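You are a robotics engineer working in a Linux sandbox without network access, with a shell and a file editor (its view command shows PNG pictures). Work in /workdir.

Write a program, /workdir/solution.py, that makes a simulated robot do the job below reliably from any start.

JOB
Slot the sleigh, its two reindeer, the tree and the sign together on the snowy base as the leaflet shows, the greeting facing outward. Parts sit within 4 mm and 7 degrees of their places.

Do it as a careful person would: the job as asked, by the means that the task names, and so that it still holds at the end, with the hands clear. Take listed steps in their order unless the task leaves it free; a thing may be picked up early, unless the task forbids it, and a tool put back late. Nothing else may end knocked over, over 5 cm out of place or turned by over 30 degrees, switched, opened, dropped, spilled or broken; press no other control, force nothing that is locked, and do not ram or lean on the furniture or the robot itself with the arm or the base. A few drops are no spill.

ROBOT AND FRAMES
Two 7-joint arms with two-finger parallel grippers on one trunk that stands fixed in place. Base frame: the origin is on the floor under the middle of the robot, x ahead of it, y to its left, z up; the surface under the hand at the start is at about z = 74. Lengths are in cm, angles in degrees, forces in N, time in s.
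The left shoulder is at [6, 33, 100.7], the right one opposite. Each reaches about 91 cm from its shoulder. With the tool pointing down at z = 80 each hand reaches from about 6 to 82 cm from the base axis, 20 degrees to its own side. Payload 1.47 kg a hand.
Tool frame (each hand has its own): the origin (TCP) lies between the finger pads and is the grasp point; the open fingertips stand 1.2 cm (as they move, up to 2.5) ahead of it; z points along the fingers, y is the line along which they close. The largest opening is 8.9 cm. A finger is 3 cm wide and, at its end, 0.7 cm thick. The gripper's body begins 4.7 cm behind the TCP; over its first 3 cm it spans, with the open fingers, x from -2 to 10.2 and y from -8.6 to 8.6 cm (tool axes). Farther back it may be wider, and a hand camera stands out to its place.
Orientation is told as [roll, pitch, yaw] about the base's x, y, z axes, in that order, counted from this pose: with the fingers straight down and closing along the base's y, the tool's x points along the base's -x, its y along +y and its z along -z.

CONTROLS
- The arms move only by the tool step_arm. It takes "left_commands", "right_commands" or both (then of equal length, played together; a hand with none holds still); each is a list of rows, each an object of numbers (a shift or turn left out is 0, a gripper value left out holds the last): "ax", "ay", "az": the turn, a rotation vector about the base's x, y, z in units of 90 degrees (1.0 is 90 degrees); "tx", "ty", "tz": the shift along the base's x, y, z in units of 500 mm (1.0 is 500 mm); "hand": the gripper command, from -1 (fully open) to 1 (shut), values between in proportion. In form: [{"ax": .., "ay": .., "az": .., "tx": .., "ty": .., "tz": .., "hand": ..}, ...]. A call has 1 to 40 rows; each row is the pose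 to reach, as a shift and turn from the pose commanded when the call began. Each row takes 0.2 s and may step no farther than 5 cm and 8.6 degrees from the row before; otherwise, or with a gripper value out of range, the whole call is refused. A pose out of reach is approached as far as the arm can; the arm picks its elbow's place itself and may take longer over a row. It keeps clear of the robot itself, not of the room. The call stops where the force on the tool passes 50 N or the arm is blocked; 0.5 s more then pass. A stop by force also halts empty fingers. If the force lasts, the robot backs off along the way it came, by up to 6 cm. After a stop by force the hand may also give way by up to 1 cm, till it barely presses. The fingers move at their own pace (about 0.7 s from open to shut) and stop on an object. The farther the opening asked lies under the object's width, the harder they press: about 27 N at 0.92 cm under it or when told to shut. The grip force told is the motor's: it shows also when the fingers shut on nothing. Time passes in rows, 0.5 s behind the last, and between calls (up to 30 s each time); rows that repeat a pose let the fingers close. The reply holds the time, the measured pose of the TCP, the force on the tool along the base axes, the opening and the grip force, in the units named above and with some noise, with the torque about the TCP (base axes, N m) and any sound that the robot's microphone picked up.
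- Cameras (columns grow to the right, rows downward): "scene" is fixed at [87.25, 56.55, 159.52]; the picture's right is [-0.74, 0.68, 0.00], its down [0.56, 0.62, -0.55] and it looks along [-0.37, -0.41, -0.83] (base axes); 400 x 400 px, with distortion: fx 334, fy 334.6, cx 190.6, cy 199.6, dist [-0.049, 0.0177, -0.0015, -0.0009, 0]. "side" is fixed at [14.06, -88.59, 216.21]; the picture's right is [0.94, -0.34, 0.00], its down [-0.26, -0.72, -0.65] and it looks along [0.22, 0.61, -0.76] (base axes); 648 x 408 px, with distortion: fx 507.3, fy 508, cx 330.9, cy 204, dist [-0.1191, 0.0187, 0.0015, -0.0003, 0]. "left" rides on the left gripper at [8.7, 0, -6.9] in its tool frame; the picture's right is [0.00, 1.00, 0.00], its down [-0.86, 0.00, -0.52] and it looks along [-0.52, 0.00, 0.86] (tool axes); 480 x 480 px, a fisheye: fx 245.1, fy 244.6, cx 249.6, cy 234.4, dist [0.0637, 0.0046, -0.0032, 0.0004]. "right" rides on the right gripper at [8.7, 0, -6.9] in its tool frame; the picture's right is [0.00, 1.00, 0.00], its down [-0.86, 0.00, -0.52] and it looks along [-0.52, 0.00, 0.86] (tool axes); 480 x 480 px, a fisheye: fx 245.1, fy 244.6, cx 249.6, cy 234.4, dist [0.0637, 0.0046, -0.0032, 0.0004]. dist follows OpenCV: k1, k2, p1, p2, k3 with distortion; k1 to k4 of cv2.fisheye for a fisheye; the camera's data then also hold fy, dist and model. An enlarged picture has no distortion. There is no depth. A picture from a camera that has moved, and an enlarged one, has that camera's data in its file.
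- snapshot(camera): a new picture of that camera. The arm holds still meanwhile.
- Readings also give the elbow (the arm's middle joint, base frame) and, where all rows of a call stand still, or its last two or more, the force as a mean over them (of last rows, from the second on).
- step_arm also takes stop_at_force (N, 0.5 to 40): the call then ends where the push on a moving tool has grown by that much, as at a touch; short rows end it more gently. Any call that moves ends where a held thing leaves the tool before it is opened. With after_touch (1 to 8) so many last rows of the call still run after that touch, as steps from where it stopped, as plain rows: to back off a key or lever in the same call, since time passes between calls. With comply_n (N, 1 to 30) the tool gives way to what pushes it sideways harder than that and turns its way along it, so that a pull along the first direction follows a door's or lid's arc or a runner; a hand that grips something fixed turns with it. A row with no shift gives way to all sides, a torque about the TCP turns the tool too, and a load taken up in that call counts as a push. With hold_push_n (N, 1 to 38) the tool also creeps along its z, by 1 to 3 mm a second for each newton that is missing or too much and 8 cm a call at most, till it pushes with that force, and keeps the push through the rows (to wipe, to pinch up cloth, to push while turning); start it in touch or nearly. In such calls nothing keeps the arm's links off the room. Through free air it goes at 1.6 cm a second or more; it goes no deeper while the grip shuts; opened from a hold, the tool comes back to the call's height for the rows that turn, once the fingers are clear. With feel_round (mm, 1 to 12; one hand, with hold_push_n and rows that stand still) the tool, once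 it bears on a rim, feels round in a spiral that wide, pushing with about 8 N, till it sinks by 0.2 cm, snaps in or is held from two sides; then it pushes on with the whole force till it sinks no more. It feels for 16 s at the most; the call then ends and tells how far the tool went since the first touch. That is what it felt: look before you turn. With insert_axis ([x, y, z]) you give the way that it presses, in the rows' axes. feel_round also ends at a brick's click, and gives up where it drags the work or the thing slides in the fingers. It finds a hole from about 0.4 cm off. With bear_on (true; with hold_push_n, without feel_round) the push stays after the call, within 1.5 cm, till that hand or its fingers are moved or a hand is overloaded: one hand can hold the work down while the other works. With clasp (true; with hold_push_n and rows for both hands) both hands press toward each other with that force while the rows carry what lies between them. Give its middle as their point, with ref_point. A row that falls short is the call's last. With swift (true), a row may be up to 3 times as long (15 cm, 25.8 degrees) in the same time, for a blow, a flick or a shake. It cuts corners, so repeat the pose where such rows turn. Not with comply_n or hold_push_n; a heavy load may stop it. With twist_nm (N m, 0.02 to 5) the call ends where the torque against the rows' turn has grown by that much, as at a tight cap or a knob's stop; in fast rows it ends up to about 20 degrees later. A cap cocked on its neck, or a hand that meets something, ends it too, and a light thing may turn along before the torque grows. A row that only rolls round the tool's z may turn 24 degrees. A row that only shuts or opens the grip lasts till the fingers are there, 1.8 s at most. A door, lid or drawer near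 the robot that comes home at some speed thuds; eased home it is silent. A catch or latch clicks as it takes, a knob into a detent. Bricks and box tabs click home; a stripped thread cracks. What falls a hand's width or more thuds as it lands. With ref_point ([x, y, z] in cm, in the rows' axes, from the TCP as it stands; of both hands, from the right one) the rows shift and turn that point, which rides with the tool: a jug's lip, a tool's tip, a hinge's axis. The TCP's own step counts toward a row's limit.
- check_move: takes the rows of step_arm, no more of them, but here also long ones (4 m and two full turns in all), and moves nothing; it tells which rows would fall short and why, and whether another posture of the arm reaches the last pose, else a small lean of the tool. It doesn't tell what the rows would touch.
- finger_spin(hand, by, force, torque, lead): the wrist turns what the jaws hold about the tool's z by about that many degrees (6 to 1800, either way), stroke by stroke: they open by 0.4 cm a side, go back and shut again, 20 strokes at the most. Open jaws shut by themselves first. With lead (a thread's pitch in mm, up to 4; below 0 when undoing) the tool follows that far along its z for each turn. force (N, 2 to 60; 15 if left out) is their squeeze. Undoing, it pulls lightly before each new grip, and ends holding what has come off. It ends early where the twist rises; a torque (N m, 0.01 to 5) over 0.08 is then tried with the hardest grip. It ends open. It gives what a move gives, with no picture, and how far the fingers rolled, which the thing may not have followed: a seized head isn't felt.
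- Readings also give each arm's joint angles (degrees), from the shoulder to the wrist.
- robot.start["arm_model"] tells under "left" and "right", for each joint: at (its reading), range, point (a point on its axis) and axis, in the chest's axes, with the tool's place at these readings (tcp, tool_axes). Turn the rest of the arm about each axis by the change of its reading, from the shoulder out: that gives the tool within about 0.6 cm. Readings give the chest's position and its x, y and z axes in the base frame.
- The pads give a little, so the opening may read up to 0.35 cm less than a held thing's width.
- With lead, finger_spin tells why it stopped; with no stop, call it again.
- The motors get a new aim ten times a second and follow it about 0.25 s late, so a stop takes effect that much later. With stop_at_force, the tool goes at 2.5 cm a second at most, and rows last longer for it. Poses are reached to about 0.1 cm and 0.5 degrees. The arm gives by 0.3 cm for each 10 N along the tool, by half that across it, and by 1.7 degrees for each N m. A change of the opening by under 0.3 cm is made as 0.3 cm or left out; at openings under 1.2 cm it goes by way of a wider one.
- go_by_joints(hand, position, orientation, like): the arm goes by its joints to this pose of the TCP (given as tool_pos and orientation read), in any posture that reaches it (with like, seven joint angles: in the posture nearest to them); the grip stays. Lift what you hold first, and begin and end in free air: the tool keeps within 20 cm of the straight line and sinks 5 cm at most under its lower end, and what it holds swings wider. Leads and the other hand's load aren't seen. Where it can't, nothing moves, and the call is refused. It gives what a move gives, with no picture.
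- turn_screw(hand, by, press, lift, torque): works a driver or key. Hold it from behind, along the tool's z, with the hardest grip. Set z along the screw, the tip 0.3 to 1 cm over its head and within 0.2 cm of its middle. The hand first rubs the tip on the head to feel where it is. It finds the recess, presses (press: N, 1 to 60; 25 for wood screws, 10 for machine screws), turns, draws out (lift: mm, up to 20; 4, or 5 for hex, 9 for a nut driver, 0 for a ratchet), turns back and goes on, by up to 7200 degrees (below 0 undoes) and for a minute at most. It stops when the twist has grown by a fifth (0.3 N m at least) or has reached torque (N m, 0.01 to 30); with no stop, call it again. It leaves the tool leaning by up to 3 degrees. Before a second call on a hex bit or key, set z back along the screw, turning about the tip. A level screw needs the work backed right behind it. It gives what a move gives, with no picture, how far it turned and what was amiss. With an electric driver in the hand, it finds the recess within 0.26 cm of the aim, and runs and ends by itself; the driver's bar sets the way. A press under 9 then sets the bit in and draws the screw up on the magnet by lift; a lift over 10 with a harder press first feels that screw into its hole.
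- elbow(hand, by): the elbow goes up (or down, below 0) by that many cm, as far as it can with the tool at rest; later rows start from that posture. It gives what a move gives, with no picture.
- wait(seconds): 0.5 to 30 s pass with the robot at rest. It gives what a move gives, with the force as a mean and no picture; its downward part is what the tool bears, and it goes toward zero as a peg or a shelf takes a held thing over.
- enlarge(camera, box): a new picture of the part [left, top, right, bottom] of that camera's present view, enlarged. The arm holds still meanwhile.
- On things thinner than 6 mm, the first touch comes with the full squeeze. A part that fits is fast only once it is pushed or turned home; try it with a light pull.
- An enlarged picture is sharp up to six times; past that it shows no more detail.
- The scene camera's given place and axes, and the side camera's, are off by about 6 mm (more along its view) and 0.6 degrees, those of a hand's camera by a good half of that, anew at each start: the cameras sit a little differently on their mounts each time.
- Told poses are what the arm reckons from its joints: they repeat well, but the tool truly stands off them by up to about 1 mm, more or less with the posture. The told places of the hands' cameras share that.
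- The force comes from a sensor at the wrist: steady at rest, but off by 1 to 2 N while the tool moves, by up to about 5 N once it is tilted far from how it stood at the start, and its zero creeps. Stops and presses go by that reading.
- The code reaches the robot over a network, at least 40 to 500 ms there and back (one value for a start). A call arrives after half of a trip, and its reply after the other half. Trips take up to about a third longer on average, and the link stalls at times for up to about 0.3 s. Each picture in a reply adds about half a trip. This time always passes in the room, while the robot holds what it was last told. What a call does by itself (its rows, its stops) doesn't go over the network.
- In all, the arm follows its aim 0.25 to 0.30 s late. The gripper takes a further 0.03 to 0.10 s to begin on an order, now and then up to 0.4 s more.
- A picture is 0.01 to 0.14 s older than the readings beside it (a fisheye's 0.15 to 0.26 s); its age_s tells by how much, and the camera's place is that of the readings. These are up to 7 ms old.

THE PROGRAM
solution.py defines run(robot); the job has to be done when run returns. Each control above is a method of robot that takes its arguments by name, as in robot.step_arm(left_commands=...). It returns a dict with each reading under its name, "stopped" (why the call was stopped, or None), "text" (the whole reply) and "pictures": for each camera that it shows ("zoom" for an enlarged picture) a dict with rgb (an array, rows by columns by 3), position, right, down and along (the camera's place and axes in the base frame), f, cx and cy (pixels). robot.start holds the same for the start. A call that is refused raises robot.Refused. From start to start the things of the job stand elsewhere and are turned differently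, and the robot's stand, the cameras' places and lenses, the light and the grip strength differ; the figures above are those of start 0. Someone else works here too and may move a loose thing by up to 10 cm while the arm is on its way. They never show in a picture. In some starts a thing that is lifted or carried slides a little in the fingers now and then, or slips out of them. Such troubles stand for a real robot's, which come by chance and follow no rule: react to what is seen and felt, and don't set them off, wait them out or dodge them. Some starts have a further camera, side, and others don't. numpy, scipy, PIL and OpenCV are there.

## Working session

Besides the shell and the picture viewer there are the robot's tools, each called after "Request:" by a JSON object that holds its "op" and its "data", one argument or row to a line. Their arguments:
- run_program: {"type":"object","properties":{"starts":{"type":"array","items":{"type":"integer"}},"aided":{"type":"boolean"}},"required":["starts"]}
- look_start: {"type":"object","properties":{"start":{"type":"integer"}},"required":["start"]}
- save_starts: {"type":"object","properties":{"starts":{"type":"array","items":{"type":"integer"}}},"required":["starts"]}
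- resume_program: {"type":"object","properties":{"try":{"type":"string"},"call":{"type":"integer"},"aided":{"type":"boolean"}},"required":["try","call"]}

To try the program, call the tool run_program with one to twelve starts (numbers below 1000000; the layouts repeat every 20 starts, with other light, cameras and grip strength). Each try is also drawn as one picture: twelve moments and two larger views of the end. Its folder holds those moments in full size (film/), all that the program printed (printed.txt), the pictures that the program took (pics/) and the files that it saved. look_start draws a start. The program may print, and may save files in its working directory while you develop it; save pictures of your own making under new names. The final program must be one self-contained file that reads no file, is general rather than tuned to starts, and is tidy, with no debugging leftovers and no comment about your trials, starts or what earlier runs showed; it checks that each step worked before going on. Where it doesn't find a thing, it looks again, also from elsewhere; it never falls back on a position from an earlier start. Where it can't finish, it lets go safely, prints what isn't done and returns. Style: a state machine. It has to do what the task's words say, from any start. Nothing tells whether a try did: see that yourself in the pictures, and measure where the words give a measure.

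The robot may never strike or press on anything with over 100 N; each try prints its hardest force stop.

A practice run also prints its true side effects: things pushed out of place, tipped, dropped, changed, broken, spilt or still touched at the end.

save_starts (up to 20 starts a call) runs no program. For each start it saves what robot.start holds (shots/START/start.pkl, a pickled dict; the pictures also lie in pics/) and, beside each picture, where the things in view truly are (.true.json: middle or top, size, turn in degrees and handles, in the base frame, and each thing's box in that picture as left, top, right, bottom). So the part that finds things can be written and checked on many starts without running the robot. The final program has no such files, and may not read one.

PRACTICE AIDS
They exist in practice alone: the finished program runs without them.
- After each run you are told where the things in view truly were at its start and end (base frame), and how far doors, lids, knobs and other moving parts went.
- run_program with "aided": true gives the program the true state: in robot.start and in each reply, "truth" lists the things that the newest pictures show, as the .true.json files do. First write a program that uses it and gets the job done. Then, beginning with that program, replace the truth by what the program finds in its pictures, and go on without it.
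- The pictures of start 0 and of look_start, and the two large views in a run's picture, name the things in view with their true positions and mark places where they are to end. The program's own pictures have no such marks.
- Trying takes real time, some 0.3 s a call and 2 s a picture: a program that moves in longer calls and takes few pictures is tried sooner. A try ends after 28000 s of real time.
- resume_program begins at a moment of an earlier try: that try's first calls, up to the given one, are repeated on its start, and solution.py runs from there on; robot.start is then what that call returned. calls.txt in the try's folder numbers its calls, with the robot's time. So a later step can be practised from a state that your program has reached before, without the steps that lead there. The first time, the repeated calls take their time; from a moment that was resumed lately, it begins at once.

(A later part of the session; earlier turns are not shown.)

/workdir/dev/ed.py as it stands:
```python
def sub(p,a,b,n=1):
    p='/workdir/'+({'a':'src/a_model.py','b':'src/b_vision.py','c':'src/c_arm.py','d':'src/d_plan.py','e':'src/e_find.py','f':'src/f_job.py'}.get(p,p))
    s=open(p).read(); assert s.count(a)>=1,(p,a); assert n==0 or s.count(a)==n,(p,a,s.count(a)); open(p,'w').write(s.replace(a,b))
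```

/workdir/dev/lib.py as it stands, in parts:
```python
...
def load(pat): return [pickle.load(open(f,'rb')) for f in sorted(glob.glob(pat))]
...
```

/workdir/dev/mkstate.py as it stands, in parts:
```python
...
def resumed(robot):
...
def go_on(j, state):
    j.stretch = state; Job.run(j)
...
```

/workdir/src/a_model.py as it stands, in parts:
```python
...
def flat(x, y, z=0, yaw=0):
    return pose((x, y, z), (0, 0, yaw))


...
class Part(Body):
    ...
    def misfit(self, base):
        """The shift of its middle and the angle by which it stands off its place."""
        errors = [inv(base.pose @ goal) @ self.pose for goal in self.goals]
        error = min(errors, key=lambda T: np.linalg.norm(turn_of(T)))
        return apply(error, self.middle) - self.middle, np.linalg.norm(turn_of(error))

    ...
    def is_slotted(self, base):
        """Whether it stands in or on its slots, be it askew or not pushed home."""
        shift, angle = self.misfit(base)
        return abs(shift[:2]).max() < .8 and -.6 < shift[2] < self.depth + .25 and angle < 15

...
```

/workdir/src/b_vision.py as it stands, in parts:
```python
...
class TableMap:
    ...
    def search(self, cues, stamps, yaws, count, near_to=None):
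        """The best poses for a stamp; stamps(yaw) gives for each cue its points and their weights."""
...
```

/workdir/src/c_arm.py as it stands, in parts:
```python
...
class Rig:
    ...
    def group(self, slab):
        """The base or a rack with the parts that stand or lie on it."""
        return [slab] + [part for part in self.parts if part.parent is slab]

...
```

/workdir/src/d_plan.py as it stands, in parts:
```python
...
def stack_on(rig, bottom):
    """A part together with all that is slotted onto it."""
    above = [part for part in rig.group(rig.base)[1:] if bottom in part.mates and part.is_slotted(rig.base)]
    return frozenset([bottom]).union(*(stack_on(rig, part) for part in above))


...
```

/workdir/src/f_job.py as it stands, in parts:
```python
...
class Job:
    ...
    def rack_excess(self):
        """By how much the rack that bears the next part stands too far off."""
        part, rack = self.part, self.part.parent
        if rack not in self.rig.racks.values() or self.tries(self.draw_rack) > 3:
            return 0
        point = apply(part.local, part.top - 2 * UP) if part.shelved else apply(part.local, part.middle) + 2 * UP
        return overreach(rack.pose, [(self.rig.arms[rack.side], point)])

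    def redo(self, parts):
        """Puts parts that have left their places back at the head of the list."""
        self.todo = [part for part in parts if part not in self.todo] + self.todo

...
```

```bash
cd /workdir; L=$(grep -n "stops so far" runs/031_start312/log.txt | head -1 | cut -d: -f1); sed -n "$((L-12)),$((L+6))p" runs/031_start312/log.txt | cut -c1-330; echo ------; for d in runs/02[5-9]_* runs/03*_*; do grep -H "fit sits_right \[[0-9]*, [0-9]*, [0-9]*" $d/log.txt 2>/dev/null | python3 -c "
import sys,re,collections,numpy as np
for l in sys.stdin:
    m=re.search(r'\] ([a-z ]+) x \[([^\]]*)\] sp \[([^\]]*)\] share ([0-9.]+) (\d+)',l)
    x=np.array(m.group(2).split(),float)
    if np.linalg.norm(x[:3])>.2 or np.linalg.norm(x[3:])>4 or float(m.group(4))<.7: print(l[5:17], l.split(':',1)[1][:7], m.group(1), x, 'sp', m.group(3), m.group(4), m.group(5))
"; done | cut -c1-170 | awk '{print}' | head -120
```

```text
2022.8    fit locate [272, 273, 274, 275] seat x [-0.09  0.25 -0.51 10.58  5.33  1.85] sp [0.01 0.01 0.02 0.54 0.44 0.17] share 0.99 1311 sup [0.99 1.   0.99 1.   0.98 1.  ]
2022.8    fit locate [272, 273, 274, 275] seat x [  0.04   0.14   0.5  -15.52   2.11  -0.85] sp [0.01 0.01 0.02 0.59 0.45 0.16] share 0.99 1264 sup [0.99 1.   0.98 1.   0.97 1.  ]
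2022.8    cpu 5 s
2022.8    found [57.22 23.48 74.15] slope 0 up [0. 0. 1.] on None
2022.8 CHOOSE ('seat', 4) #796
2022.8    plan right w 5.60 relay at [ 0.    0.34 -2.47] z [-0.   -0.57  0.82] y [ 1. -0. -0.] tilt 34
2022.8 TOW ('seat', 4) #796
2059.1    left 27  [56.76 23.27 91.87] tilt 0 j [-44  22  62 110 -22  61  65] r48 w 0.0 F [ 0.  -0.1  0.3]  
2061.8    left 10  [56.84 23.3  91.55] tilt 0 j [-38  19  53 110 -17  59 111] r98 w 0.0 F [-0.1 -0.2  0.6]  
2064.5    left 10  [56.84 23.2  77.87] tilt 0 j [-28  33  42 116 -32  44 121] r99 w 0.0 F [ 0.  -0.1  0.4]  
2066.6    left 7 {'stop_at_force': 5} [56.79 23.28 76.87] tilt 0 j [-28  34  41 116 -33  42 122] r99 w 0.0 F [ 0.  -0.3  0.3]  
2068.3    left 12 {'stop_at_force': 2.5} [56.84 23.29 76.72] tilt 0 j [-28  34  40 116 -33  42 122] r99 w 0.0 F [-0.1 -0.2  0.9]  ['stopped in row 6 (left hand): FORCE; the commanded pose now lies on th']
2070.7    left 12 {'stop_at_force': 18} [56.88 23.24 76.74] tilt 0 j [-28  34  40 115 -33  42 122] r99 w 0.0 F [-0.1 -0.6  0.6]  ['stops so far: 1, the hardest at 50 N', 'stopped in row 9 (left hand): the force on the tool passed its limit a']
2071.9    left 3  [56.88 23.21 78.29] tilt 0 j [-28  32  42 116 -31  44 120] r99 w 0.0 F [ 0.  -0.4  0.3]  ['stops so far: 1, the hardest at 50 N']
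2071.9    cpu 32 s
2071.9 GIVE_UP ('seat', 4) #803
2071.9 RECOVER ('seat', 4) #803
2073.0    left 1  [56.88 23.21 78.28] tilt 0 j [-28  32  42 116 -31  44 120] r99 w 1.48 F [-0.1 -0.2  0.2]  ['stops so far: 1, the hardest at 50 N']
2076.3    left 13  [49.98 23.45 91.56] tilt 0 j [-42   0  55 126   0  54 101] r100 w 1.48 F [ 0.  -0.4  0.7]  ['stops so far: 1, the hardest at 50 N']
------
025_start45/ 1484.2  wall [ 0.31 -0.08 -0.1  -0.88  0.43  0.17] sp 0.04 0.07 0.07 0.27 0.3  0.49 0.95 398
025_start46/ 1554.1  antlers [ 0.04 -0.08  0.17 -2.16  3.78 -0.95] sp 0.06 0.07 0.06 1.26 0.91 0.76 0.29 303
025_start46/ 1554.1  antlers [-0.35 -0.27  0.21  0.22 -4.53 -1.4 ] sp 0.05 0.06 0.05 0.87 0.75 0.62 0.51 332
025_start48/ 2213.3  antlers [-0.02 -0.22  0.17 -3.71  0.38 -1.62] sp 0.01 0.01 0.02 0.39 0.45 0.43 0.36 863
025_start48/ 2213.3  antlers [ 0.16 -0.32  0.24  0.07  1.54 -2.04] sp 0.01 0.01 0.02 0.4  0.41 0.34 0.44 828
025_start50/ 1080.3  wall [ 0.03  0.22  0.15  0.37  0.12 -0.88] sp 0.01 0.03 0.02 0.29 0.19 0.18 0.91 585
025_start50/ 1080.3  wall [-0.07  0.21  0.18  0.25  0.17 -0.78] sp 0.   0.   0.01 0.05 0.07 0.04 0.87 2972
025_start50/ 1080.3  backrest [-0.31 -0.11  0.1  -0.41 -0.72  0.57] sp 0.02 0.06 0.06 0.41 0.8  0.93 0.85 154
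025_start50/ 1857.2  body [ 0.22 -0.03  0.04  0.14  3.67  0.28] sp 0.01 0.01 0.02 0.27 0.3  0.14 0.88 503
025_start50/ 1857.2  body [ 0.23 -0.05  0.03 -0.64  3.77  0.01] sp 0.01 0.01 0.02 0.34 0.32 0.17 0.86 411
025_start50/ 1857.2  antlers [-0.03 -0.47 -0.12  6.02  0.22 -0.35] sp 0.02 0.01 0.02 0.48 0.48 0.39 0.92 305
025_start50/ 1857.2  antlers [-0.04 -0.45 -0.1   6.3  -0.44  0.28] sp 0.02 0.01 0.03 0.5  0.6  0.34 0.90 346
027_start63/  944.0  antlers [ 0.02  0.28 -0.09 -2.34  0.05 -0.25] sp 0.01 0.01 0.01 0.36 0.31 0.26 0.96 473
027_start65/  933.8  seat [-0.09  0.02 -0.13 -5.01  2.23  0.92] sp 0.01 0.01 0.02 0.59 0.45 0.23 0.93 608
027_start65/  933.8  antlers [ 0.01  0.23 -0.09 -2.63  0.01  0.07] sp 0.01 0.01 0.01 0.34 0.35 0.23 0.90 448
027_start65/  933.8  tall tree [-0.02  0.02  0.23 -0.09  0.68 -0.02] sp 0.04 0.02 0.06 0.21 0.67 0.67 0.97 346
027_start66/ 1159.2  seat [ 0.02 -0.15 -0.16  0.46 -1.45  0.5 ] sp 0.01 0.01 0.02 0.56 0.32 0.24 0.89 629
027_start66/ 1159.2  antlers [-0.04 -0.23 -0.03  1.95 -0.14  0.38] sp 0.02 0.01 0.04 0.37 0.64 0.24 0.92 307
027_start66/ 1177.9  antlers [-0.04 -0.27 -0.07  2.46  0.02  0.08] sp 0.01 0.01 0.01 0.27 0.29 0.17 0.73 941
027_start66/ 1294.0  seat [ 0.01 -0.15 -0.16  0.56 -1.57  0.41] sp 0.01 0.01 0.02 0.54 0.32 0.24 0.89 606
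027_start66/ 1294.0  leg [ 0.02  0.01 -0.2  -0.02 -0.66 -1.02] sp 0.08 0.01 0.18 0.35 2.13 0.4  0.87 190
027_start71/ 1484.6  bearer [-0.01  0.03 -0.17  1.54  0.07 -0.04] sp 0.01 0.02 0.05 0.73 0.81 0.33 0.32 443
027_start71/ 1484.6  bearer [-0.02  0.13  1.   -1.68 -0.08  0.27] sp 0.01 0.01 0.03 0.5  0.66 0.31 0.40 524
028_start104 2875.0  wall [-0.23  0.07  0.9   0.1   0.11 -1.38] sp 0.01 0.   0.01 0.06 0.07 0.03 0.81 2167
028_start104 2875.0  wall [-0.02  0.08  0.83  0.41  0.92 -1.39] sp 0.   0.   0.01 0.06 0.06 0.03 0.85 2813
028_start104 2875.0  seat [ 0.1  -0.1   0.84 -1.37 -0.03 -0.94] sp 0.01 0.01 0.02 0.57 0.35 0.18 0.78 900
028_start104 2875.0  antlers [-0.14  0.01  0.14 -2.04 -3.99  0.11] sp 0.03 0.04 0.03 1.2  0.79 0.98 0.42 431
028_start104 2875.0  antlers [-0.35  0.2   0.23 -0.11 -1.35  0.92] sp 0.03 0.03 0.03 0.93 0.74 0.87 0.39 444
028_start104 2931.6  backrest [-0.21 -0.12  0.83 -0.59  0.25  2.71] sp 0.01 0.   0.01 0.13 0.3  0.11 0.83 900
028_start104 2931.6  dashboard [-0.05  0.08  0.82 -0.63 -0.38  2.56] sp 0.01 0.01 0.01 0.2  0.37 0.15 0.81 844
028_start104 3028.2  bearer [-0.    0.01  0.03  0.09  0.07 -0.04] sp 0.15 0.13 0.22 2.95 2.78 1.86 0.01 189
028_start104 3028.2  bearer [ 0.25  0.29 -0.07 -1.49  0.75  2.94] sp 0.09 0.1  0.19 2.52 2.45 1.67 0.06 188
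028_start104 3028.2  bearer [ 0.03  0.04 -0.03 -0.41  0.24  0.47] sp 0.09 0.08 0.25 2.43 2.94 1.77 0.03 261
028_start104 3028.2  bearer [ 0.03  0.04 -0.03 -0.42  0.23  0.46] sp 0.09 0.08 0.25 2.43 2.94 1.77 0.03 261
028_start104 3880.6  antlers [-0.11 -0.15  0.17  0.38 -3.26  0.21] sp 0.03 0.1  0.06 1.8  0.7  1.57 0.36 248
028_start104 3880.6  antlers [-0.12 -0.15  0.17 -0.01 -3.85  0.18] sp 0.03 0.09 0.06 1.82 0.71 1.56 0.39 250
028_start104 3984.9  antlers [-0.13 -0.15  0.09  3.4  -3.06 -0.74] sp 0.02 0.05 0.04 1.21 0.64 1.25 0.46 342
028_start104 3984.9  antlers [-0.11 -0.17  0.11  2.56 -3.94 -0.42] sp 0.02 0.05 0.04 1.26 0.6  1.28 0.45 338
028_start104 4089.4  antlers [-0.14 -0.16  0.09  2.86 -3.67 -0.82] sp 0.02 0.05 0.03 1.2  0.6  1.17 0.47 362
028_start104 4089.4  antlers [-0.13 -0.17  0.12  2.73 -3.92 -1.47] sp 0.02 0.05 0.03 1.24 0.6  1.06 0.47 356
028_start104 4193.9  antlers [-0.12 -0.19  0.12  3.74 -3.5  -0.64] sp 0.02 0.05 0.03 1.25 0.59 1.17 0.47 350
028_start104 4193.9  antlers [-0.11 -0.16  0.21  3.03 -3.3  -0.35] sp 0.02 0.05 0.03 1.34 0.62 1.09 0.47 346
028_start104 4298.5  antlers [-0.09 -0.18  0.12  3.06 -3.53 -0.64] sp 0.02 0.05 0.04 1.26 0.63 1.13 0.46 355
028_start104 4298.5  antlers [-0.08 -0.16  0.16  2.47 -3.71 -0.31] sp 0.02 0.05 0.04 1.31 0.65 1.1  0.45 355
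028_start104 4409.4  antlers [-0.09 -0.2   0.05  3.12 -3.59 -1.05] sp 0.02 0.05 0.03 1.15 0.6  1.14 0.50 356
028_start104 4409.4  antlers [-0.08 -0.21  0.09  3.15 -3.82 -1.23] sp 0.02 0.05 0.03 1.24 0.61 1.06 0.48 350
028_start104 4514.2  antlers [-0.11 -0.16  0.13  3.46 -3.29 -0.82] sp 0.02 0.05 0.03 1.21 0.58 1.14 0.48 352
028_start104 4514.2  antlers [-0.11 -0.15  0.19  2.71 -3.5  -0.54] sp 0.02 0.05 0.03 1.28 0.59 1.06 0.49 353
028_start104 4618.7  antlers [-0.1  -0.18  0.1   2.74 -3.68 -0.83] sp 0.02 0.05 0.03 1.22 0.6  1.14 0.49 354
028_start104 4618.7  antlers [-0.09 -0.19  0.12  2.73 -3.83 -0.75] sp 0.02 0.05 0.03 1.26 0.58 1.12 0.46 350
028_start104 4723.2  antlers [-0.11 -0.19  0.05  3.37 -3.63 -1.15] sp 0.02 0.05 0.03 1.17 0.59 1.15 0.47 361
028_start104 4723.2  antlers [-0.11 -0.19  0.12  2.7  -4.16 -0.93] sp 0.02 0.05 0.03 1.24 0.62 1.08 0.48 357
028_start104 4827.7  antlers [-0.1  -0.17  0.14  2.81 -3.76 -0.18] sp 0.02 0.05 0.03 1.24 0.59 1.06 0.45 358
028_start104 4827.7  antlers [-0.1  -0.17  0.14  2.71 -3.72 -0.02] sp 0.02 0.05 0.03 1.26 0.6  1.08 0.45 357
028_start104 4932.3  antlers [-0.11 -0.16  0.08  3.3  -3.41 -0.67] sp 0.02 0.05 0.03 1.13 0.59 1.18 0.48 355
028_start104 4932.3  antlers [-0.1  -0.17  0.15  2.99 -3.66 -0.85] sp 0.02 0.05 0.03 1.26 0.59 1.09 0.51 351
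028_start104 5036.8  antlers [-0.08 -0.16  0.11  2.44 -3.74 -1.02] sp 0.02 0.05 0.03 1.27 0.63 1.1  0.43 349
028_start104 5036.8  antlers [-0.07 -0.17  0.12  2.51 -3.69 -0.55] sp 0.02 0.05 0.03 1.29 0.62 1.09 0.45 349
028_start104 5141.3  antlers [-0.12 -0.17  0.07  3.47 -3.34 -0.68] sp 0.02 0.05 0.03 1.19 0.59 1.26 0.48 351
028_start104 5141.3  antlers [-0.11 -0.17  0.14  2.86 -3.78 -1.04] sp 0.02 0.05 0.04 1.28 0.6  1.14 0.47 345
028_start104 5245.7  antlers [-0.12 -0.17  0.14  3.16 -3.48 -1.18] sp 0.02 0.05 0.04 1.29 0.62 1.08 0.50 353
028_start104 5245.7  antlers [-0.12 -0.18  0.14  3.08 -3.77 -1.03] sp 0.02 0.05 0.04 1.3  0.61 1.12 0.49 352
028_start104 5350.4  antlers [-0.12 -0.14  0.2   2.82 -3.58 -0.79] sp 0.02 0.05 0.03 1.35 0.61 1.07 0.47 343
028_start104 5350.4  antlers [-0.12 -0.13  0.2   2.55 -3.73 -0.73] sp 0.02 0.05 0.03 1.36 0.61 1.07 0.46 344
028_start104 5454.8  antlers [-0.11 -0.2   0.09  3.04 -3.66 -0.3 ] sp 0.02 0.05 0.03 1.17 0.58 1.22 0.49 355
028_start104 5454.8  antlers [-0.11 -0.19  0.14  2.28 -4.12 -0.8 ] sp 0.02 0.05 0.03 1.2  0.58 1.06 0.46 354
028_start104 5559.3  antlers [-0.11 -0.16  0.14  2.45 -3.89 -0.95] sp 0.02 0.05 0.03 1.25 0.6  1.07 0.46 345
028_start104 5559.3  antlers [-0.11 -0.17  0.13  2.53 -4.01 -0.78] sp 0.02 0.05 0.03 1.28 0.59 1.1  0.46 345
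028_start104 5663.7  antlers [-0.12 -0.16  0.1   3.48 -3.21 -1.41] sp 0.02 0.05 0.03 1.17 0.59 1.12 0.49 359
028_start104 5663.7  antlers [-0.12 -0.17  0.12  3.2  -3.54 -1.35] sp 0.02 0.05 0.03 1.21 0.57 1.06 0.49 359
028_start104 5768.2  antlers [-0.12 -0.16  0.12  2.74 -3.73 -1.4 ] sp 0.02 0.05 0.03 1.26 0.62 1.06 0.48 359
028_start104 5768.2  antlers [-0.13 -0.16  0.08  2.7  -4.03 -1.69] sp 0.02 0.05 0.03 1.21 0.62 1.04 0.49 362
028_start112  502.0  bearer [-0.01 -0.02 -0.27  4.    0.96  0.25] sp 0.01 0.02 0.05 1.08 0.89 0.32 0.30 523
028_start112  502.0  bearer [-0.04 -0.18  0.32  9.18  0.29  3.48] sp 0.02 0.02 0.04 1.18 1.18 0.41 0.33 528
028_start112  560.3  bearer [-0.01 -0.03 -0.24  3.17  1.58  0.12] sp 0.01 0.01 0.05 1.06 0.87 0.28 0.29 517
028_start112  560.3  bearer [-0.03 -0.14  0.29  9.58 -1.27  1.97] sp 0.02 0.02 0.04 1.04 1.01 0.42 0.30 541
028_start112  610.3  bearer [-0.03 -0.04 -0.24  3.02  1.32  0.05] sp 0.01 0.01 0.05 1.02 0.85 0.29 0.30 523
028_start112  610.3  bearer [-0.05 -0.2   0.34  7.81 -0.37  3.77] sp 0.02 0.02 0.05 1.22 1.18 0.42 0.32 555
028_start112  664.8  bearer [-0.02 -0.04 -0.32  4.01  0.55  0.53] sp 0.01 0.02 0.05 1.06 0.95 0.32 0.31 540
028_start112  664.8  bearer [-0.05 -0.18  0.45 10.44  1.27  3.29] sp 0.02 0.01 0.04 0.87 1.13 0.38 0.32 542
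028_start112  715.2  bearer [-0.01 -0.03 -0.29  2.33  1.03 -0.02] sp 0.01 0.01 0.05 1.02 0.88 0.28 0.31 528
028_start112  715.2  bearer [-0.04 -0.12  0.29 10.33 -0.17  2.58] sp 0.02 0.02 0.04 0.9  1.16 0.41 0.30 517
028_start112  765.3  bearer [-0.   -0.02 -0.23  2.47  0.23  0.28] sp 0.01 0.01 0.05 1.06 0.83 0.27 0.29 531
028_start112  765.3  bearer [-0.05 -0.12  0.24 10.84  0.48  2.61] sp 0.02 0.02 0.04 0.92 1.1  0.41 0.31 521
028_start112  814.9  bearer [-0.01 -0.04 -0.33  4.62  0.62  0.26] sp 0.01 0.02 0.05 1.04 0.91 0.32 0.32 532
028_start112  814.9  bearer [-0.05 -0.16  0.32  9.09  0.62  2.88] sp 0.02 0.02 0.05 1.07 1.11 0.4  0.31 547
028_start112  864.7  bearer [-0.01 -0.03 -0.3   3.73  0.92  0.32] sp 0.01 0.02 0.05 1.09 0.91 0.31 0.31 535
028_start112  864.7  bearer [-0.05 -0.16  0.32  9.36  0.82  2.82] sp 0.02 0.02 0.04 1.04 1.07 0.39 0.32 548
028_start112  914.7  bearer [-0.01 -0.02 -0.26  2.51  1.44 -0.01] sp 0.01 0.01 0.05 0.99 0.85 0.27 0.31 525
028_start112  914.7  bearer [-0.03 -0.19  0.47 10.37  0.91  3.01] sp 0.02 0.02 0.04 1.11 1.17 0.4  0.32 539
028_start112  964.3  bearer [ 0.01 -0.03 -0.25  3.85 -0.36  1.06] sp 0.01 0.02 0.05 1.12 0.88 0.3  0.30 528
028_start112  964.3  bearer [-0.   -0.15  0.3   8.87  0.09  2.81] sp 0.02 0.02 0.04 1.12 1.07 0.39 0.31 545
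028_start112 1013.8  bearer [-0.   -0.01 -0.17  2.08  0.2   0.64] sp 0.01 0.02 0.05 1.13 0.82 0.28 0.27 532
028_start112 1013.8  bearer [-0.03 -0.24  0.42  8.77  0.41  4.08] sp 0.02 0.02 0.04 1.28 1.06 0.41 0.35 551
028_start112 1062.5  bearer [ 0.   -0.02 -0.15  1.28  0.17  0.41] sp 0.01 0.01 0.05 1.07 0.8  0.26 0.28 527
028_start112 1062.5  bearer [-0.02 -0.17  0.49 10.48  0.84  3.34] sp 0.02 0.01 0.04 0.86 1.04 0.37 0.33 536
028_start112 1111.7  bearer [-0.   -0.02 -0.2   2.    0.66  0.28] sp 0.01 0.01 0.05 1.08 0.82 0.27 0.28 522
028_start112 1111.7  bearer [-0.04 -0.16  0.3   9.03  0.28  2.76] sp 0.02 0.02 0.04 1.11 1.12 0.41 0.30 544
028_start112 1161.0  bearer [-0.04 -0.04 -0.28  3.36  1.59 -0.17] sp 0.01 0.02 0.05 1.05 0.9  0.3  0.29 525
028_start112 1161.0  bearer [-0.07 -0.13  0.28  9.76 -0.98  1.76] sp 0.02 0.02 0.04 1.03 1.08 0.43 0.30 544
028_start112 1209.2  bearer [-0.02 -0.04 -0.27  3.65  1.09 -0.  ] sp 0.01 0.02 0.05 1.05 0.9  0.31 0.29 525
028_start112 1209.2  bearer [-0.05 -0.16  0.29  9.05 -0.52  2.62] sp 0.02 0.02 0.04 1.18 1.12 0.44 0.30 542
028_start112 1258.0  bearer [-0.01 -0.03 -0.25  3.55  0.94  0.23] sp 0.01 0.01 0.05 1.05 0.84 0.28 0.30 525
028_start112 1258.0  bearer [-0.05 -0.15  0.28  9.09 -0.91  2.51] sp 0.02 0.02 0.05 1.14 1.07 0.42 0.29 541
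028_start112 1307.0  bearer [ 0.01 -0.01 -0.16  1.6   0.12  0.31] sp 0.01 0.01 0.05 1.1  0.8  0.27 0.28 534
028_start112 1307.0  bearer [-0.03 -0.17  0.25  8.62  0.47  3.07] sp 0.02 0.02 0.04 1.22 1.07 0.42 0.28 542
028_start112 1356.6  bearer [ 0.01 -0.02 -0.2   2.11  0.38  0.42] sp 0.01 0.01 0.05 1.05 0.82 0.28 0.29 530
028_start112 1356.6  bearer [-0.02 -0.13  0.28 10.39 -0.08  3.28] sp 0.02 0.02 0.04 0.93 1.16 0.39 0.30 517
028_start112 1406.5  bearer [-0.01 -0.05 -0.3   4.16 -0.12  0.8 ] sp 0.01 0.02 0.05 1.05 0.97 0.33 0.30 527
028_start112 1406.5  bearer [-0.05 -0.1   0.3  11.12 -0.89  1.69] sp 0.02 0.02 0.04 0.81 1.   0.41 0.29 516
028_start112 1456.1  bearer [ 0.01 -0.01 -0.18  2.2   0.62  0.55] sp 0.01 0.01 0.05 1.09 0.8  0.27 0.28 527
028_start112 1456.1  bearer [-0.03 -0.15  0.23  9.42  0.96  2.95] sp 0.02 0.02 0.04 1.1  1.05 0.38 0.31 542
029_start204  891.6  seat [-0.01  0.02 -0.09 -3.95 -0.55 -0.76] sp 0.01 0.01 0.02 0.5  0.32 0.22 0.87 684
029_start204  891.6  antlers [-0.04 -0.27 -0.02  1.16  0.91 -0.09] sp 0.02 0.01 0.03 0.45 0.59 0.27 0.92 318
029_start205  996.8  seat [ 0.01 -0.   -0.07 -5.21  2.07  1.38] sp 0.01 0.01 0.02 0.53 0.39 0.21 0.93 648
029_start208 1021.5  seat [-0.06 -0.07 -0.07 -3.81 -1.14 -1.15] sp 0.01 0.01 0.02 0.54 0.3  0.22 0.89 649
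029_start211 1050.8  body [ 0.23 -0.03  0.05 -0.76  3.87 -0.23] sp 0.01 0.01 0.01 0.26 0.25 0.13 0.93 689
029_start211 1050.8  antlers [ 0.01  0.27 -0.1  -2.91  0.    0.16] sp 0.01 0.01 0.01 0.3  0.29 0.25 0.88 642
029_start211 1050.8  antlers [ 0.07  0.12 -0.04  3.53  0.41  2.73] sp 0.02 0.01 0.02 0.44 0.46 0.37 0.57 459
029_start211 1050.8  antlers [ 0.03  0.46 -0.17 -7.19  0.11 -0.14] sp 0.01 0.01 0.01 0.26 0.27 0.2  0.95 567
```

```bash
cd /workdir; sed -n 800,806p runs/031_start312/calls.txt | cut -c1-600; grep -h "stop_at_force': 18" runs/02[5-9]_*/log.txt runs/03*_*/log.txt | cut -c1-220 | awk '{print}' | grep -c . ; grep "stop_at_force': 18" runs/02[5-9]_*/log.txt runs/03*_*/log.txt | grep "stopped" | cut -c1-300; grep -n "def follow" -A32 src/c_arm.py; grep -n "def step" -A25 src/c_arm.py
```

```text
800 2066.6 s step_arm
801 2068.3 s step_arm
802 2070.7 s step_arm
803 2071.9 s step_arm
804 2073.0 s step_arm
805 2076.3 s step_arm
806 2078.0 s step_arm
107
runs/030_start126/log.txt:3274.4    left 12 {'stop_at_force': 18} [59.02 -4.62 76.77] tilt 0 j [ 19  52  23  78 -22  55 -97] r-108 w 0.0 F [-0.6  0.   1.6]  ['stops so far: 1, the hardest at 50 N', 'stopped in row 3 (left hand): the force on the tool passed its limit a']
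runs/031_start312/log.txt:2070.7    left 12 {'stop_at_force': 18} [56.88 23.24 76.74] tilt 0 j [-28  34  40 115 -33  42 122] r99 w 0.0 F [-0.1 -0.6  0.6]  ['stops so far: 1, the hardest at 50 N', 'stopped in row 9 (left hand): the force on the tool passed its limit a']
168:    def follow(self, poses, opening=None, **options):
169-        """Goes through the poses, one to a row. Returns why it stopped early, or None."""
170-        while poses:
171-            poses, rows = bridged(self.aim, poses), []
172-            for T in poses[:40]:
173-                shift, turn = difference(T, self.aim)
174-                if np.linalg.norm(turn) > 160:
175-                    break
176-                rows.append(dict(zip(('tx', 'ty', 'tz', 'ax', 'ay', 'az'), map(float, np.r_[shift / 50, turn / 90]))))
177-            if opening is not None:
178-                rows[0]['hand'] = float(1 - 2 * opening / FULL_OPENING)
179-            stopped = self.step(rows, poses[len(rows) - 1], **options)
180-            if stopped:
181-                return stopped
182-            poses = poses[len(rows):]
183-        return None
184-
185-    def line(self, start, end, roll=None, pace=4.0):
186-        """Rows along the straight line; from this roll they turn the way that keeps the last joint in range."""
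187-        (yaw, tilt), (end_yaw, end_tilt) = yaw_and_tilt(start), yaw_and_tilt(end)
188-        shift, spin = end[:3, 3] - start[:3, 3], wrap(end_yaw - yaw)
189-
190-        def at(share):
191-            return self.leaned(tool_at(start[:3, 3] + share * shift, yaw + share * spin, tilt + share * (end_tilt - tilt)))
192-
193-        if roll is not None:
194-            rolls = self.roll_at(np.array([at(share) for share in np.linspace(0, 1, 16)]))
195-            spin -= 360 * self.sign * round((roll + wrap(np.diff(np.r_[roll, rolls])).sum()) / 360)
196-        count = int(max(np.linalg.norm(shift) * 8 / pace, abs(spin), np.linalg.norm(end_tilt - tilt), 1))
197-        fine = [at(share) for share in np.arange(1, count + 1) / count]
198-        sizes = [max(np.linalg.norm(d) / pace, np.linalg.norm(w) / 7) for d, w in map(difference, fine, [start] + fine)]
199-        done = np.cumsum(sizes)
200-        rows = int(np.ceil(done[-1] * 1.15 + 1))
153:    def step(self, rows, end=None, **options):
154-        """Plays the rows, which lead to the given end. Returns why they stopped early, or None.
155-
156-        Rows count from the commanded pose, which is kept as aim; readings only nudge that.
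157-        """
158-        stopped = self.rig.call('step_arm', **{self.side + '_commands': rows}, **options)['stopped']
159-        if stopped or 'hold_push_n' in options:
160-            self.aim = self.pose
161-        elif end is not None:
162-            shift, turn = difference(self.pose, end)
163-            gain = .12 if np.linalg.norm(shift) < .4 and np.linalg.norm(turn) < 2 else 1
164-            self.aim = pose(end[:3, 3] + gain * shift, gain * turn) @ pose(-end[:3, 3]) @ end
165-        self.rig.check_loads()
166-        return stopped
167-
168-    def follow(self, poses, opening=None, **options):
169-        """Goes through the poses, one to a row. Returns why it stopped early, or None."""
170-        while poses:
171-            poses, rows = bridged(self.aim, poses), []
172-            for T in poses[:40]:
173-                shift, turn = difference(T, self.aim)
174-                if np.linalg.norm(turn) > 160:
175-                    break
176-                rows.append(dict(zip(('tx', 'ty', 'tz', 'ax', 'ay', 'az'), map(float, np.r_[shift / 50, turn / 90]))))
177-            if opening is not None:
178-                rows[0]['hand'] = float(1 - 2 * opening / FULL_OPENING)
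```

```bash
cd /workdir; cp -r src old/src_v7; cd dev; cat > /tmp/e1.py <<'EOF'
from ed import sub
sub('a', """    ('backrest', 'left', flat(-5, -2.2), flat(-7.42, 0, 3.66, 90), (0, 1)),
    ('dashboard', 'left', flat(5, -2.2), flat(2.37, 0, 2.98, 90), (0, 1)),""",
"""    ('backrest', 'left', flat(-5, -2.2), flat(-7.42, 0, 3.66, 90), (0, 1, 4)),
    ('dashboard', 'left', flat(5, -2.2), flat(2.37, 0, 2.98, 90), (0, 1, 4)),""")
sub('a', """# In the leaflet's order: kind, rack, place in the rack, place on the base, and the steps that it builds on.
""", """# In the leaflet's order: kind, rack, place in the rack, place on the base, and the steps that have to come first.
# A part slots into the first two of these; a third is one that no hand can put in after it.
""")
sub('a', '''        """Whether it stands well within the tolerances; a reindeer, which can tip onto its nose, is held to less."""
        shift, angle = self.misfit(base)
        return np.linalg.norm(shift) < {'body': .17, 'antlers': .25}.get(self.name, .32) and angle < 5.8
''', '''        """Whether it stands well within the tolerances.

        A reindeer, which can tip onto its nose, is held to less. The seat cannot tilt without standing too high.
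        """
        shift, angle = self.misfit(base)
        square = angle < (12 if self.name == 'seat' and shift[2] < .15 else 5.8)
        return square and np.linalg.norm(shift) < {'body': .17, 'antlers': .25}.get(self.name, .32)
''')
sub('f', "        for mate in part.mates:\n", "        for mate in part.mates[:2]:\n")
sub('f', """            return self.seek
        if self.rack_excess() > .5:""", """            return self.seek
        if len(stack_on(self.rig, part)) > 1 and not (self.aside or part.is_slotted(self.rig.base)):
            return self.uncover
        if self.rack_excess() > .5:""")
sub('f', '''    def postpone(self):''', '''    def uncover(self):
        """Has the parts laid aside that came after this one and now bar its way back."""
        self.aside = [part for part in self.rig.parts[::-1] if part in stack_on(self.rig, self.part) - {self.part}]
        self.redo(self.aside[::-1])
        return self.choose

    def postpone(self):''')
EOF
python /tmp/e1.py 2>&1 || (cat ed.py; cp /tmp/e1.py ./e1.py; python e1.py; rm e1.py); cd ..; grep -n "mates" src/*.py | cut -c1-170; awk 'length>120{print FILENAME":"FNR": "length}' src/*.py; cat dev/mkstate.py dev/h_go.py; cat build.sh
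```

```text
Traceback (most recent call last):
  File "/tmp/e1.py", line 1, in <module>
    from ed import sub
ModuleNotFoundError: No module named 'ed'
def sub(p,a,b,n=1):
    p='/workdir/'+({'a':'src/a_model.py','b':'src/b_vision.py','c':'src/c_arm.py','d':'src/d_plan.py','e':'src/e_find.py','f':'src/f_job.py'}.get(p,p))
    s=open(p).read(); assert s.count(a)>=1,(p,a); assert n==0 or s.count(a)==n,(p,a,s.count(a)); open(p,'w').write(s.replace(a,b))
src/a_model.py:276:# How far above its place a part first meets its mates, and how far the joint then slides.
src/a_model.py:309:    def __init__(self, kind, rack, home, goal, mates):
src/a_model.py:318:        self.rack, self.home, self.goal, self.mates = rack, home, goal, mates
src/c_arm.py:307:        for kind, side, home, goal, mates in LEAFLET:
src/c_arm.py:308:            self.parts.append(Part(kind, self.racks[side], home, goal, [self.parts[k] for k in mates]))
src/d_plan.py:388:    above = [part for part in rig.group(rig.base)[1:] if bottom in part.mates and part.is_slotted(rig.base)]
src/f_job.py:204:        ready = self.aside or [part for part in self.todo if not set(part.mates) & set(self.todo + self.failed)]
src/f_job.py:350:        """Lowers the part to just above its slots and looks once more, also at how its mates lean."""
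src/f_job.py:363:        for mate in part.mates[:2]:
src/f_job.py:366:                        (.1 if mate.mates else .02, 1.5), (0, 2.5))
src/b_vision.py:118: 121
src/b_vision.py:380: 125
src/b_vision.py:397: 121
src/b_vision.py:423: 127
src/b_vision.py:432: 123
src/b_vision.py:437: 122
src/b_vision.py:457: 126
src/b_vision.py:464: 123
src/b_vision.py:476: 126
src/c_arm.py:43: 125
src/c_arm.py:125: 126
src/c_arm.py:191: 123
src/d_plan.py:32: 124
src/d_plan.py:45: 123
src/d_plan.py:86: 121
src/d_plan.py:130: 123
src/d_plan.py:144: 122
src/d_plan.py:334: 124
src/e_find.py:45: 121
src/e_find.py:127: 122
src/e_find.py:198: 129
src/f_job.py:298: 126
src/f_job.py:498: 123
src/f_job.py:599: 124
import sys,pickle,base64
run,call=sys.argv[1],int(sys.argv[2]); S=pickle.load(open(f'/workdir/runs/{run}/states.pkl','rb'))
name=sys.argv[3] if len(sys.argv)>3 else 'choose'
open('/workdir/dev/h_state.py','w').write('''import base64
_STATE = pickle.loads(base64.b64decode(%r)); _S['cap'] = 3000; _S['calls'] = %d
def resumed(robot):
    robot.start.setdefault('pictures', {})
    for s in ('left', 'right'):
        if s not in robot.start['pictures']: robot.start['pictures'][s] = robot.snapshot(camera=s)['pictures'][s]
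    if 'left_tool_pos' not in robot.start: robot.start.update({k: v for k, v in robot.wait(seconds=.5).items() if k != 'pictures'})
    j = Job(robot); g = j.rig; d = _STATE; _S['job'] = j; j.uncalibrated = []
    names = {'base': g.base, 'left rack': g.racks['left'], 'right rack': g.racks['right'], None: None, **g.arms}
    for b, (par, L) in zip(g.slabs + g.parts, d['bodies']):
        b.parent, b.local = names[par], L
        if par in g.arms: g.arms[par].held = b
    for s, x in zip(g.slabs, d['drawn']): s.drawn = x
    g.edge = d['edge']; g.far = d.get('far', 73)
    for p, (goal, shelved, last) in zip(g.parts, d['parts']):
        p.goal, p.shelved, p.last_pose = goal, shelved, last
        if p.parent is g.base and abs(p.local - goal).max() < 1e-9: p.local = goal
    for s, (m, w, aim) in d['mounts'].items(): g.arms[s].mount_error, g.arms[s].held_width, g.arms[s].aim = m, w, aim
    P = lambda k: None if k is None else g.parts[k]; pl = lambda p: p and Plan(g.arms[p[0]], *p[1:])
    j.todo, j.part, j.sighted, j.plan, j.meeting = [P(k) for k in d['todo']], P(d['part']), ({P(k) for k in d['sighted']} if isinstance(d['sighted'], list) else {P(d['sighted'])} - {None}), pl(d['plan']), pl(d['meeting'])
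    return j
def go_on(j, state):
    j.stretch = state; Job.run(j)
''' % (base64.b64encode(pickle.dumps(S[call,name])), call))
def run(robot):
    j = resumed(robot); _S['cap'] = _S['calls'] + 700; go_on(j, j.choose)
#!/bin/bash
# ./build.sh: clean;  ./build.sh dev [extra.py ...]: with logging
cd /workdir
python - "$@" <<'Q'
import glob,sys
s='\n\n'.join(open(f).read().rstrip('\n')+'\n' for f in sorted(glob.glob('src/[a-z]_*.py')))
if len(sys.argv)>1:
    s+=open('dev/footer.py').read()
    for f in sys.argv[2:]: s+='\n'+open(f).read()
    s+='\n_wrap_all()\n'
open('solution.py','w').write(s); compile(s,'solution.py','exec')
Q
```

```bash
cd /workdir; export PYTHONDONTWRITEBYTECODE=1 OMP_NUM_THREADS=1; python dev/mkstate.py 031_start312 796 tow; cat > dev/h_go2.py <<'EOF'
def run(robot):
    j = resumed(robot); _S['cap'] = _S['calls'] + 500
    orig = robot.step_arm
    def step_arm(**k):
        r = orig(**k)
        if 'hold_push_n' in k and 'feel_round' not in k: print({a: b for a, b in k.items() if 'commands' not in a}, r['text'][:900])
        return r
    robot.step_arm = step_arm
    go_on(j, j.tow)
EOF
./build.sh dev dev/h_state.py dev/h_go2.py; grep -n "def call" -A22 src/c_arm.py
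```

```text
310:    def call(self, control, **arguments):
311-        try:
312-            reply = getattr(self.robot, control)(**arguments)
313-        except self.robot.Refused as refusal:
314-            raise Trouble(str(refusal)) from refusal
315-        for arm in self.arms.values():
316-            arm.read(reply)
317-        return reply
318-
319-    def check_loads(self):
320-        for arm in self.arms.values():
321-            if arm.held is not None and arm.width < max(arm.held_width / 2, arm.held_width - .7):
322-                part, arm.held = arm.held, None
323-                part.lose()
324-                raise Dropped('the ' + part.name + ' slipped out')
325-
326-    def group(self, slab):
327-        """The base or a rack with the parts that stand or lie on it."""
328-        return [slab] + [part for part in self.parts if part.parent is slab]
329-
330-    @property
331-    def scene(self):
332-        """All bodies whose places are known."""
Traceback (most recent call last):
  File "/workdir/dev/mkstate.py", line 27, in <module>
    ''' % (base64.b64encode(pickle.dumps(S[call,name])), call))
                                         ~^^^^^^^^^^^
KeyError: (796, 'tow')
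```

Request:
{"op": "resume_program", "data": {
  "try": "031_start312",
  "call": 796
}}

```text
start 312: the program crashed; ended at 2023 s after 0 calls; force stops 0; side effects: none; picture: runs/032_start312/film.png
truly, at the start (base frame, cm): snowy base middle [61.0, 14.1, 74.8], turned 96.0 degrees; sleigh wall middle [66.0, 48.5, 80.5], turned -80.0 degrees; seat bearer middle [47.8, 50.5, 76.5], turned -80.0 degrees; sleigh wall middle [70.4, 49.3, 80.5], turned -80.0 degrees; seat bearer middle [49.6, 40.6, 76.5], turned -80.0 degrees; sleigh backrest middle [56.4, 52.0, 78.1], turned -80.0 degrees; sleigh dashboard middle [58.2, 42.2, 77.3], turned -80.0 degrees; sleigh seat middle [56.3, -18.6, 76.3], turned -93.0 degrees; short tree half middle [60.8, 52.8, 79.6], turned -80.0 degrees; tall tree half middle [62.6, 43.0, 80.3], turned -80.0 degrees; tree star middle [54.2, 39.6, 77.2], turned -80.0 degrees; greeting sign middle [52.3, 50.3, 76.8], turned -80.0 degrees; reindeer body middle [72.4, -15.7, 77.9], turned -93.0 degrees; reindeer leg piece middle [63.7, -11.9, 78.2], turned -93.0 degrees; reindeer leg piece middle [63.4, -18.9, 78.2], turned -93.0 degrees; antler piece middle [67.9, -16.1, 77.6], turned -93.0 degrees
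truly, at the end (base frame, cm): snowy base middle [41.8, 11.1, 74.8], turned 109.0 degrees; sleigh wall middle [40.0, 8.4, 79.9], turned 109.0 degrees; seat bearer middle [43.2, 7.0, 78.9], turned -161.0 degrees; sleigh wall middle [44.8, 10.0, 79.9], turned 109.0 degrees; seat bearer middle [41.9, 10.7, 78.9], turned -161.0 degrees; sleigh backrest middle [44.1, 4.1, 82.1], turned 19.0 degrees; sleigh dashboard middle [41.0, 13.4, 80.6], turned -161.0 degrees; sleigh seat middle [57.2, 23.4, 74.1], turned -71.0 degrees; short tree half middle [45.2, -3.7, 79.0], turned -71.0 degrees; tall tree half middle [45.2, -3.7, 80.6], turned -161.0 degrees; tree star middle [45.3, -3.7, 85.3], turned -72.0 degrees; greeting sign middle [47.9, 10.8, 76.2], turned 109.0 degrees; reindeer body middle [40.4, 24.6, 81.1], turned 109.0 degrees; reindeer leg piece middle [41.2, 22.2, 77.6], turned 19.0 degrees; reindeer leg piece middle [40.2, 25.2, 77.6], turned 18.0 degrees; antler piece middle [39.6, 26.9, 84.3], turned 19.0 degrees
Traceback (most recent call last):
  File "solution.py", line 2729, in run
    j = resumed(robot); _S['cap'] = _S['calls'] + 500
        ^^^^^^^
NameError: name 'resumed' is not defined
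```

```bash
cd /workdir; export PYTHONDONTWRITEBYTECODE=1 OMP_NUM_THREADS=1; python -c "
import pickle; S=pickle.load(open('runs/031_start312/states.pkl','rb')); print([k for k in S if k[0]>780])"; python dev/mkstate.py 031_start312 796 choose; sed -i 's/    go_on(j, j.tow)/    j.visits[j.tow, j.part] = 0; go_on(j, j.tow)/' dev/h_go2.py; ./build.sh dev dev/h_state.py dev/h_go2.py
```

```text
[(781, 'carry'), (781, 'meet'), (787, 'choose'), (796, 'choose'), (808, 'choose'), (823, 'choose')]
```

Request:
{"op": "resume_program", "data": {
  "try": "031_start312",
  "call": 796
}}

```text
start 312: the program ran to its end; ended at 2561 s after 188 calls; force stops 1, the hardest at 50 N; side effects: none; picture: runs/033_start312/film.png
truly, at the start (base frame, cm): snowy base middle [61.0, 14.1, 74.8], turned 96.0 degrees; sleigh wall middle [66.0, 48.5, 80.5], turned -80.0 degrees; seat bearer middle [47.8, 50.5, 76.5], turned -80.0 degrees; sleigh wall middle [70.4, 49.3, 80.5], turned -80.0 degrees; seat bearer middle [49.6, 40.6, 76.5], turned -80.0 degrees; sleigh backrest middle [56.4, 52.0, 78.1], turned -80.0 degrees; sleigh dashboard middle [58.2, 42.2, 77.3], turned -80.0 degrees; sleigh seat middle [56.3, -18.6, 76.3], turned -93.0 degrees; short tree half middle [60.8, 52.8, 79.6], turned -80.0 degrees; tall tree half middle [62.6, 43.0, 80.3], turned -80.0 degrees; tree star middle [54.2, 39.6, 77.2], turned -80.0 degrees; greeting sign middle [52.3, 50.3, 76.8], turned -80.0 degrees; reindeer body middle [72.4, -15.7, 77.9], turned -93.0 degrees; reindeer leg piece middle [63.7, -11.9, 78.2], turned -93.0 degrees; reindeer leg piece middle [63.4, -18.9, 78.2], turned -93.0 degrees; antler piece middle [67.9, -16.1, 77.6], turned -93.0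 degrees
truly, at the end (base frame, cm): snowy base middle [41.8, 11.1, 74.8], turned 109.0 degrees; sleigh wall middle [40.0, 8.4, 79.9], turned 108.0 degrees; seat bearer middle [43.1, 7.0, 78.9], turned -161.0 degrees; sleigh wall middle [44.7, 10.0, 79.9], turned 108.0 degrees; seat bearer middle [41.9, 10.7, 78.9], turned -162.0 degrees; sleigh backrest middle [44.1, 4.1, 82.1], turned 19.0 degrees; sleigh dashboard middle [41.0, 13.4, 80.6], turned -161.0 degrees; sleigh seat middle [42.5, 8.9, 79.8], turned -72.0 degrees; short tree half middle [45.2, -3.7, 79.0], turned -71.0 degrees; tall tree half middle [45.2, -3.7, 80.6], turned -161.0 degrees; tree star middle [45.3, -3.7, 85.3], turned -72.0 degrees; greeting sign middle [47.9, 10.8, 76.2], turned 109.0 degrees; reindeer body middle [40.4, 24.7, 81.1], turned 109.0 degrees; reindeer leg piece middle [41.2, 22.2, 77.6], turned 19.0 degrees; reindeer leg piece middle [40.2, 25.2, 77.6], turned 18.0 degrees; antler piece middle [39.6, 26.9, 84.3], turned 19.0 degrees
{'hold_push_n': 6, 'stop_at_force': 18} t: 2071.3
left_tool_pos: [57.74, 23.56, 76.74]
left_orientation: [-0.2, -0.1, -91.9]
left_wrist_force: [-0.3, -0.4, 1.4]
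left_wrist_torque: [0.04, 0.0, -0.01]
left_width: 0.0
left_grasp_force: 20.2
left_joint angles: [-27.5, 35.7, 40.2, 113.6, -33.4, 43.0, 120.9]
left_elbow: [25.61, 39.41, 122.2]
right_tool_pos: [33.97, -50.02, 101.0]
right_orientation: [0.2, -0.2, 89.8]
right_wrist_force: [-0.8, -0.5, -0.1]
right_wrist_torque: [0.07, -0.12, -0.01]
right_width: 1.29
right_grasp_force: 0.0
right_joint angles: [-23.0, -29.4, -6.9, 137.0, -3.5, 72.6, 62.3]
right_elbow: [-3.29, -29.7, 128.8]
left joints allow a turn about the tool's z of: [310.0, -110.0]
chest position: [-0.01, -0.02, 100.7]
chest axes: [[1.0, 0.0, 0.0], [0.0, 1.0, 0.0], [0.0, 0.0, 1.0]]
stops so far: 1, the hardest at 50 N
stopped in row 8 (left hand): the force on the tool passed its limit at 50 N (the readings are from af
All parts are in place.
```

```bash
cd /workdir; export PYTHONDONTWRITEBYTECODE=1 OMP_NUM_THREADS=1; cat > dev/h_go2.py <<'EOF'
class _End(BaseException): pass
def run(robot):
    j = resumed(robot); _S['cap'] = _S['calls'] + 500
    orig = robot.step_arm
    def show(tag, r):
        print(tag, r['t'], r['left_tool_pos'], r['left_wrist_force'], r['left_wrist_torque'], r['left_orientation'], (r['stopped'] or '')[:330])
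    def step_arm(**k):
        if 'hold_push_n' in k and 'feel_round' not in k:
            rows = k['left_commands']; print(len(rows), [round(50*r['tx'],2) for r in rows], [round(50*r['ty'],2) for r in rows], [round(50*r['tz'],2) for r in rows])
            d = np.array([rows[-1]['tx'], rows[-1]['ty']]); d = d / np.linalg.norm(d) / 50
            mv = lambda L, n: [dict(tx=float(d[0]*L*(i+1)/n), ty=float(d[1]*L*(i+1)/n)) for i in range(n)]
            for i in range(4): show('still', orig(left_commands=[{}]*3, hold_push_n=6))
            show('wait', robot.wait(seconds=.5))
            for i in range(3): show('plain move', orig(left_commands=mv(.6, 3), stop_at_force=18))
            for i in range(3): show('push move', orig(left_commands=mv(.6, 3), hold_push_n=6))
            for i in range(3): show('push move stop', orig(left_commands=mv(.6, 3), hold_push_n=6, stop_at_force=18))
            show('long', orig(left_commands=[{}]*6 + mv(2, 6), hold_push_n=6, stop_at_force=18))
            show('long', orig(left_commands=[{}]*6 + mv(2, 6), hold_push_n=6))
            raise _End()
        return orig(**k)
    robot.step_arm = step_arm
    try: go_on(j, j.tow)
    except _End: pass
EOF
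./build.sh dev dev/h_state.py dev/h_go2.py
```

```text
(no output)
```

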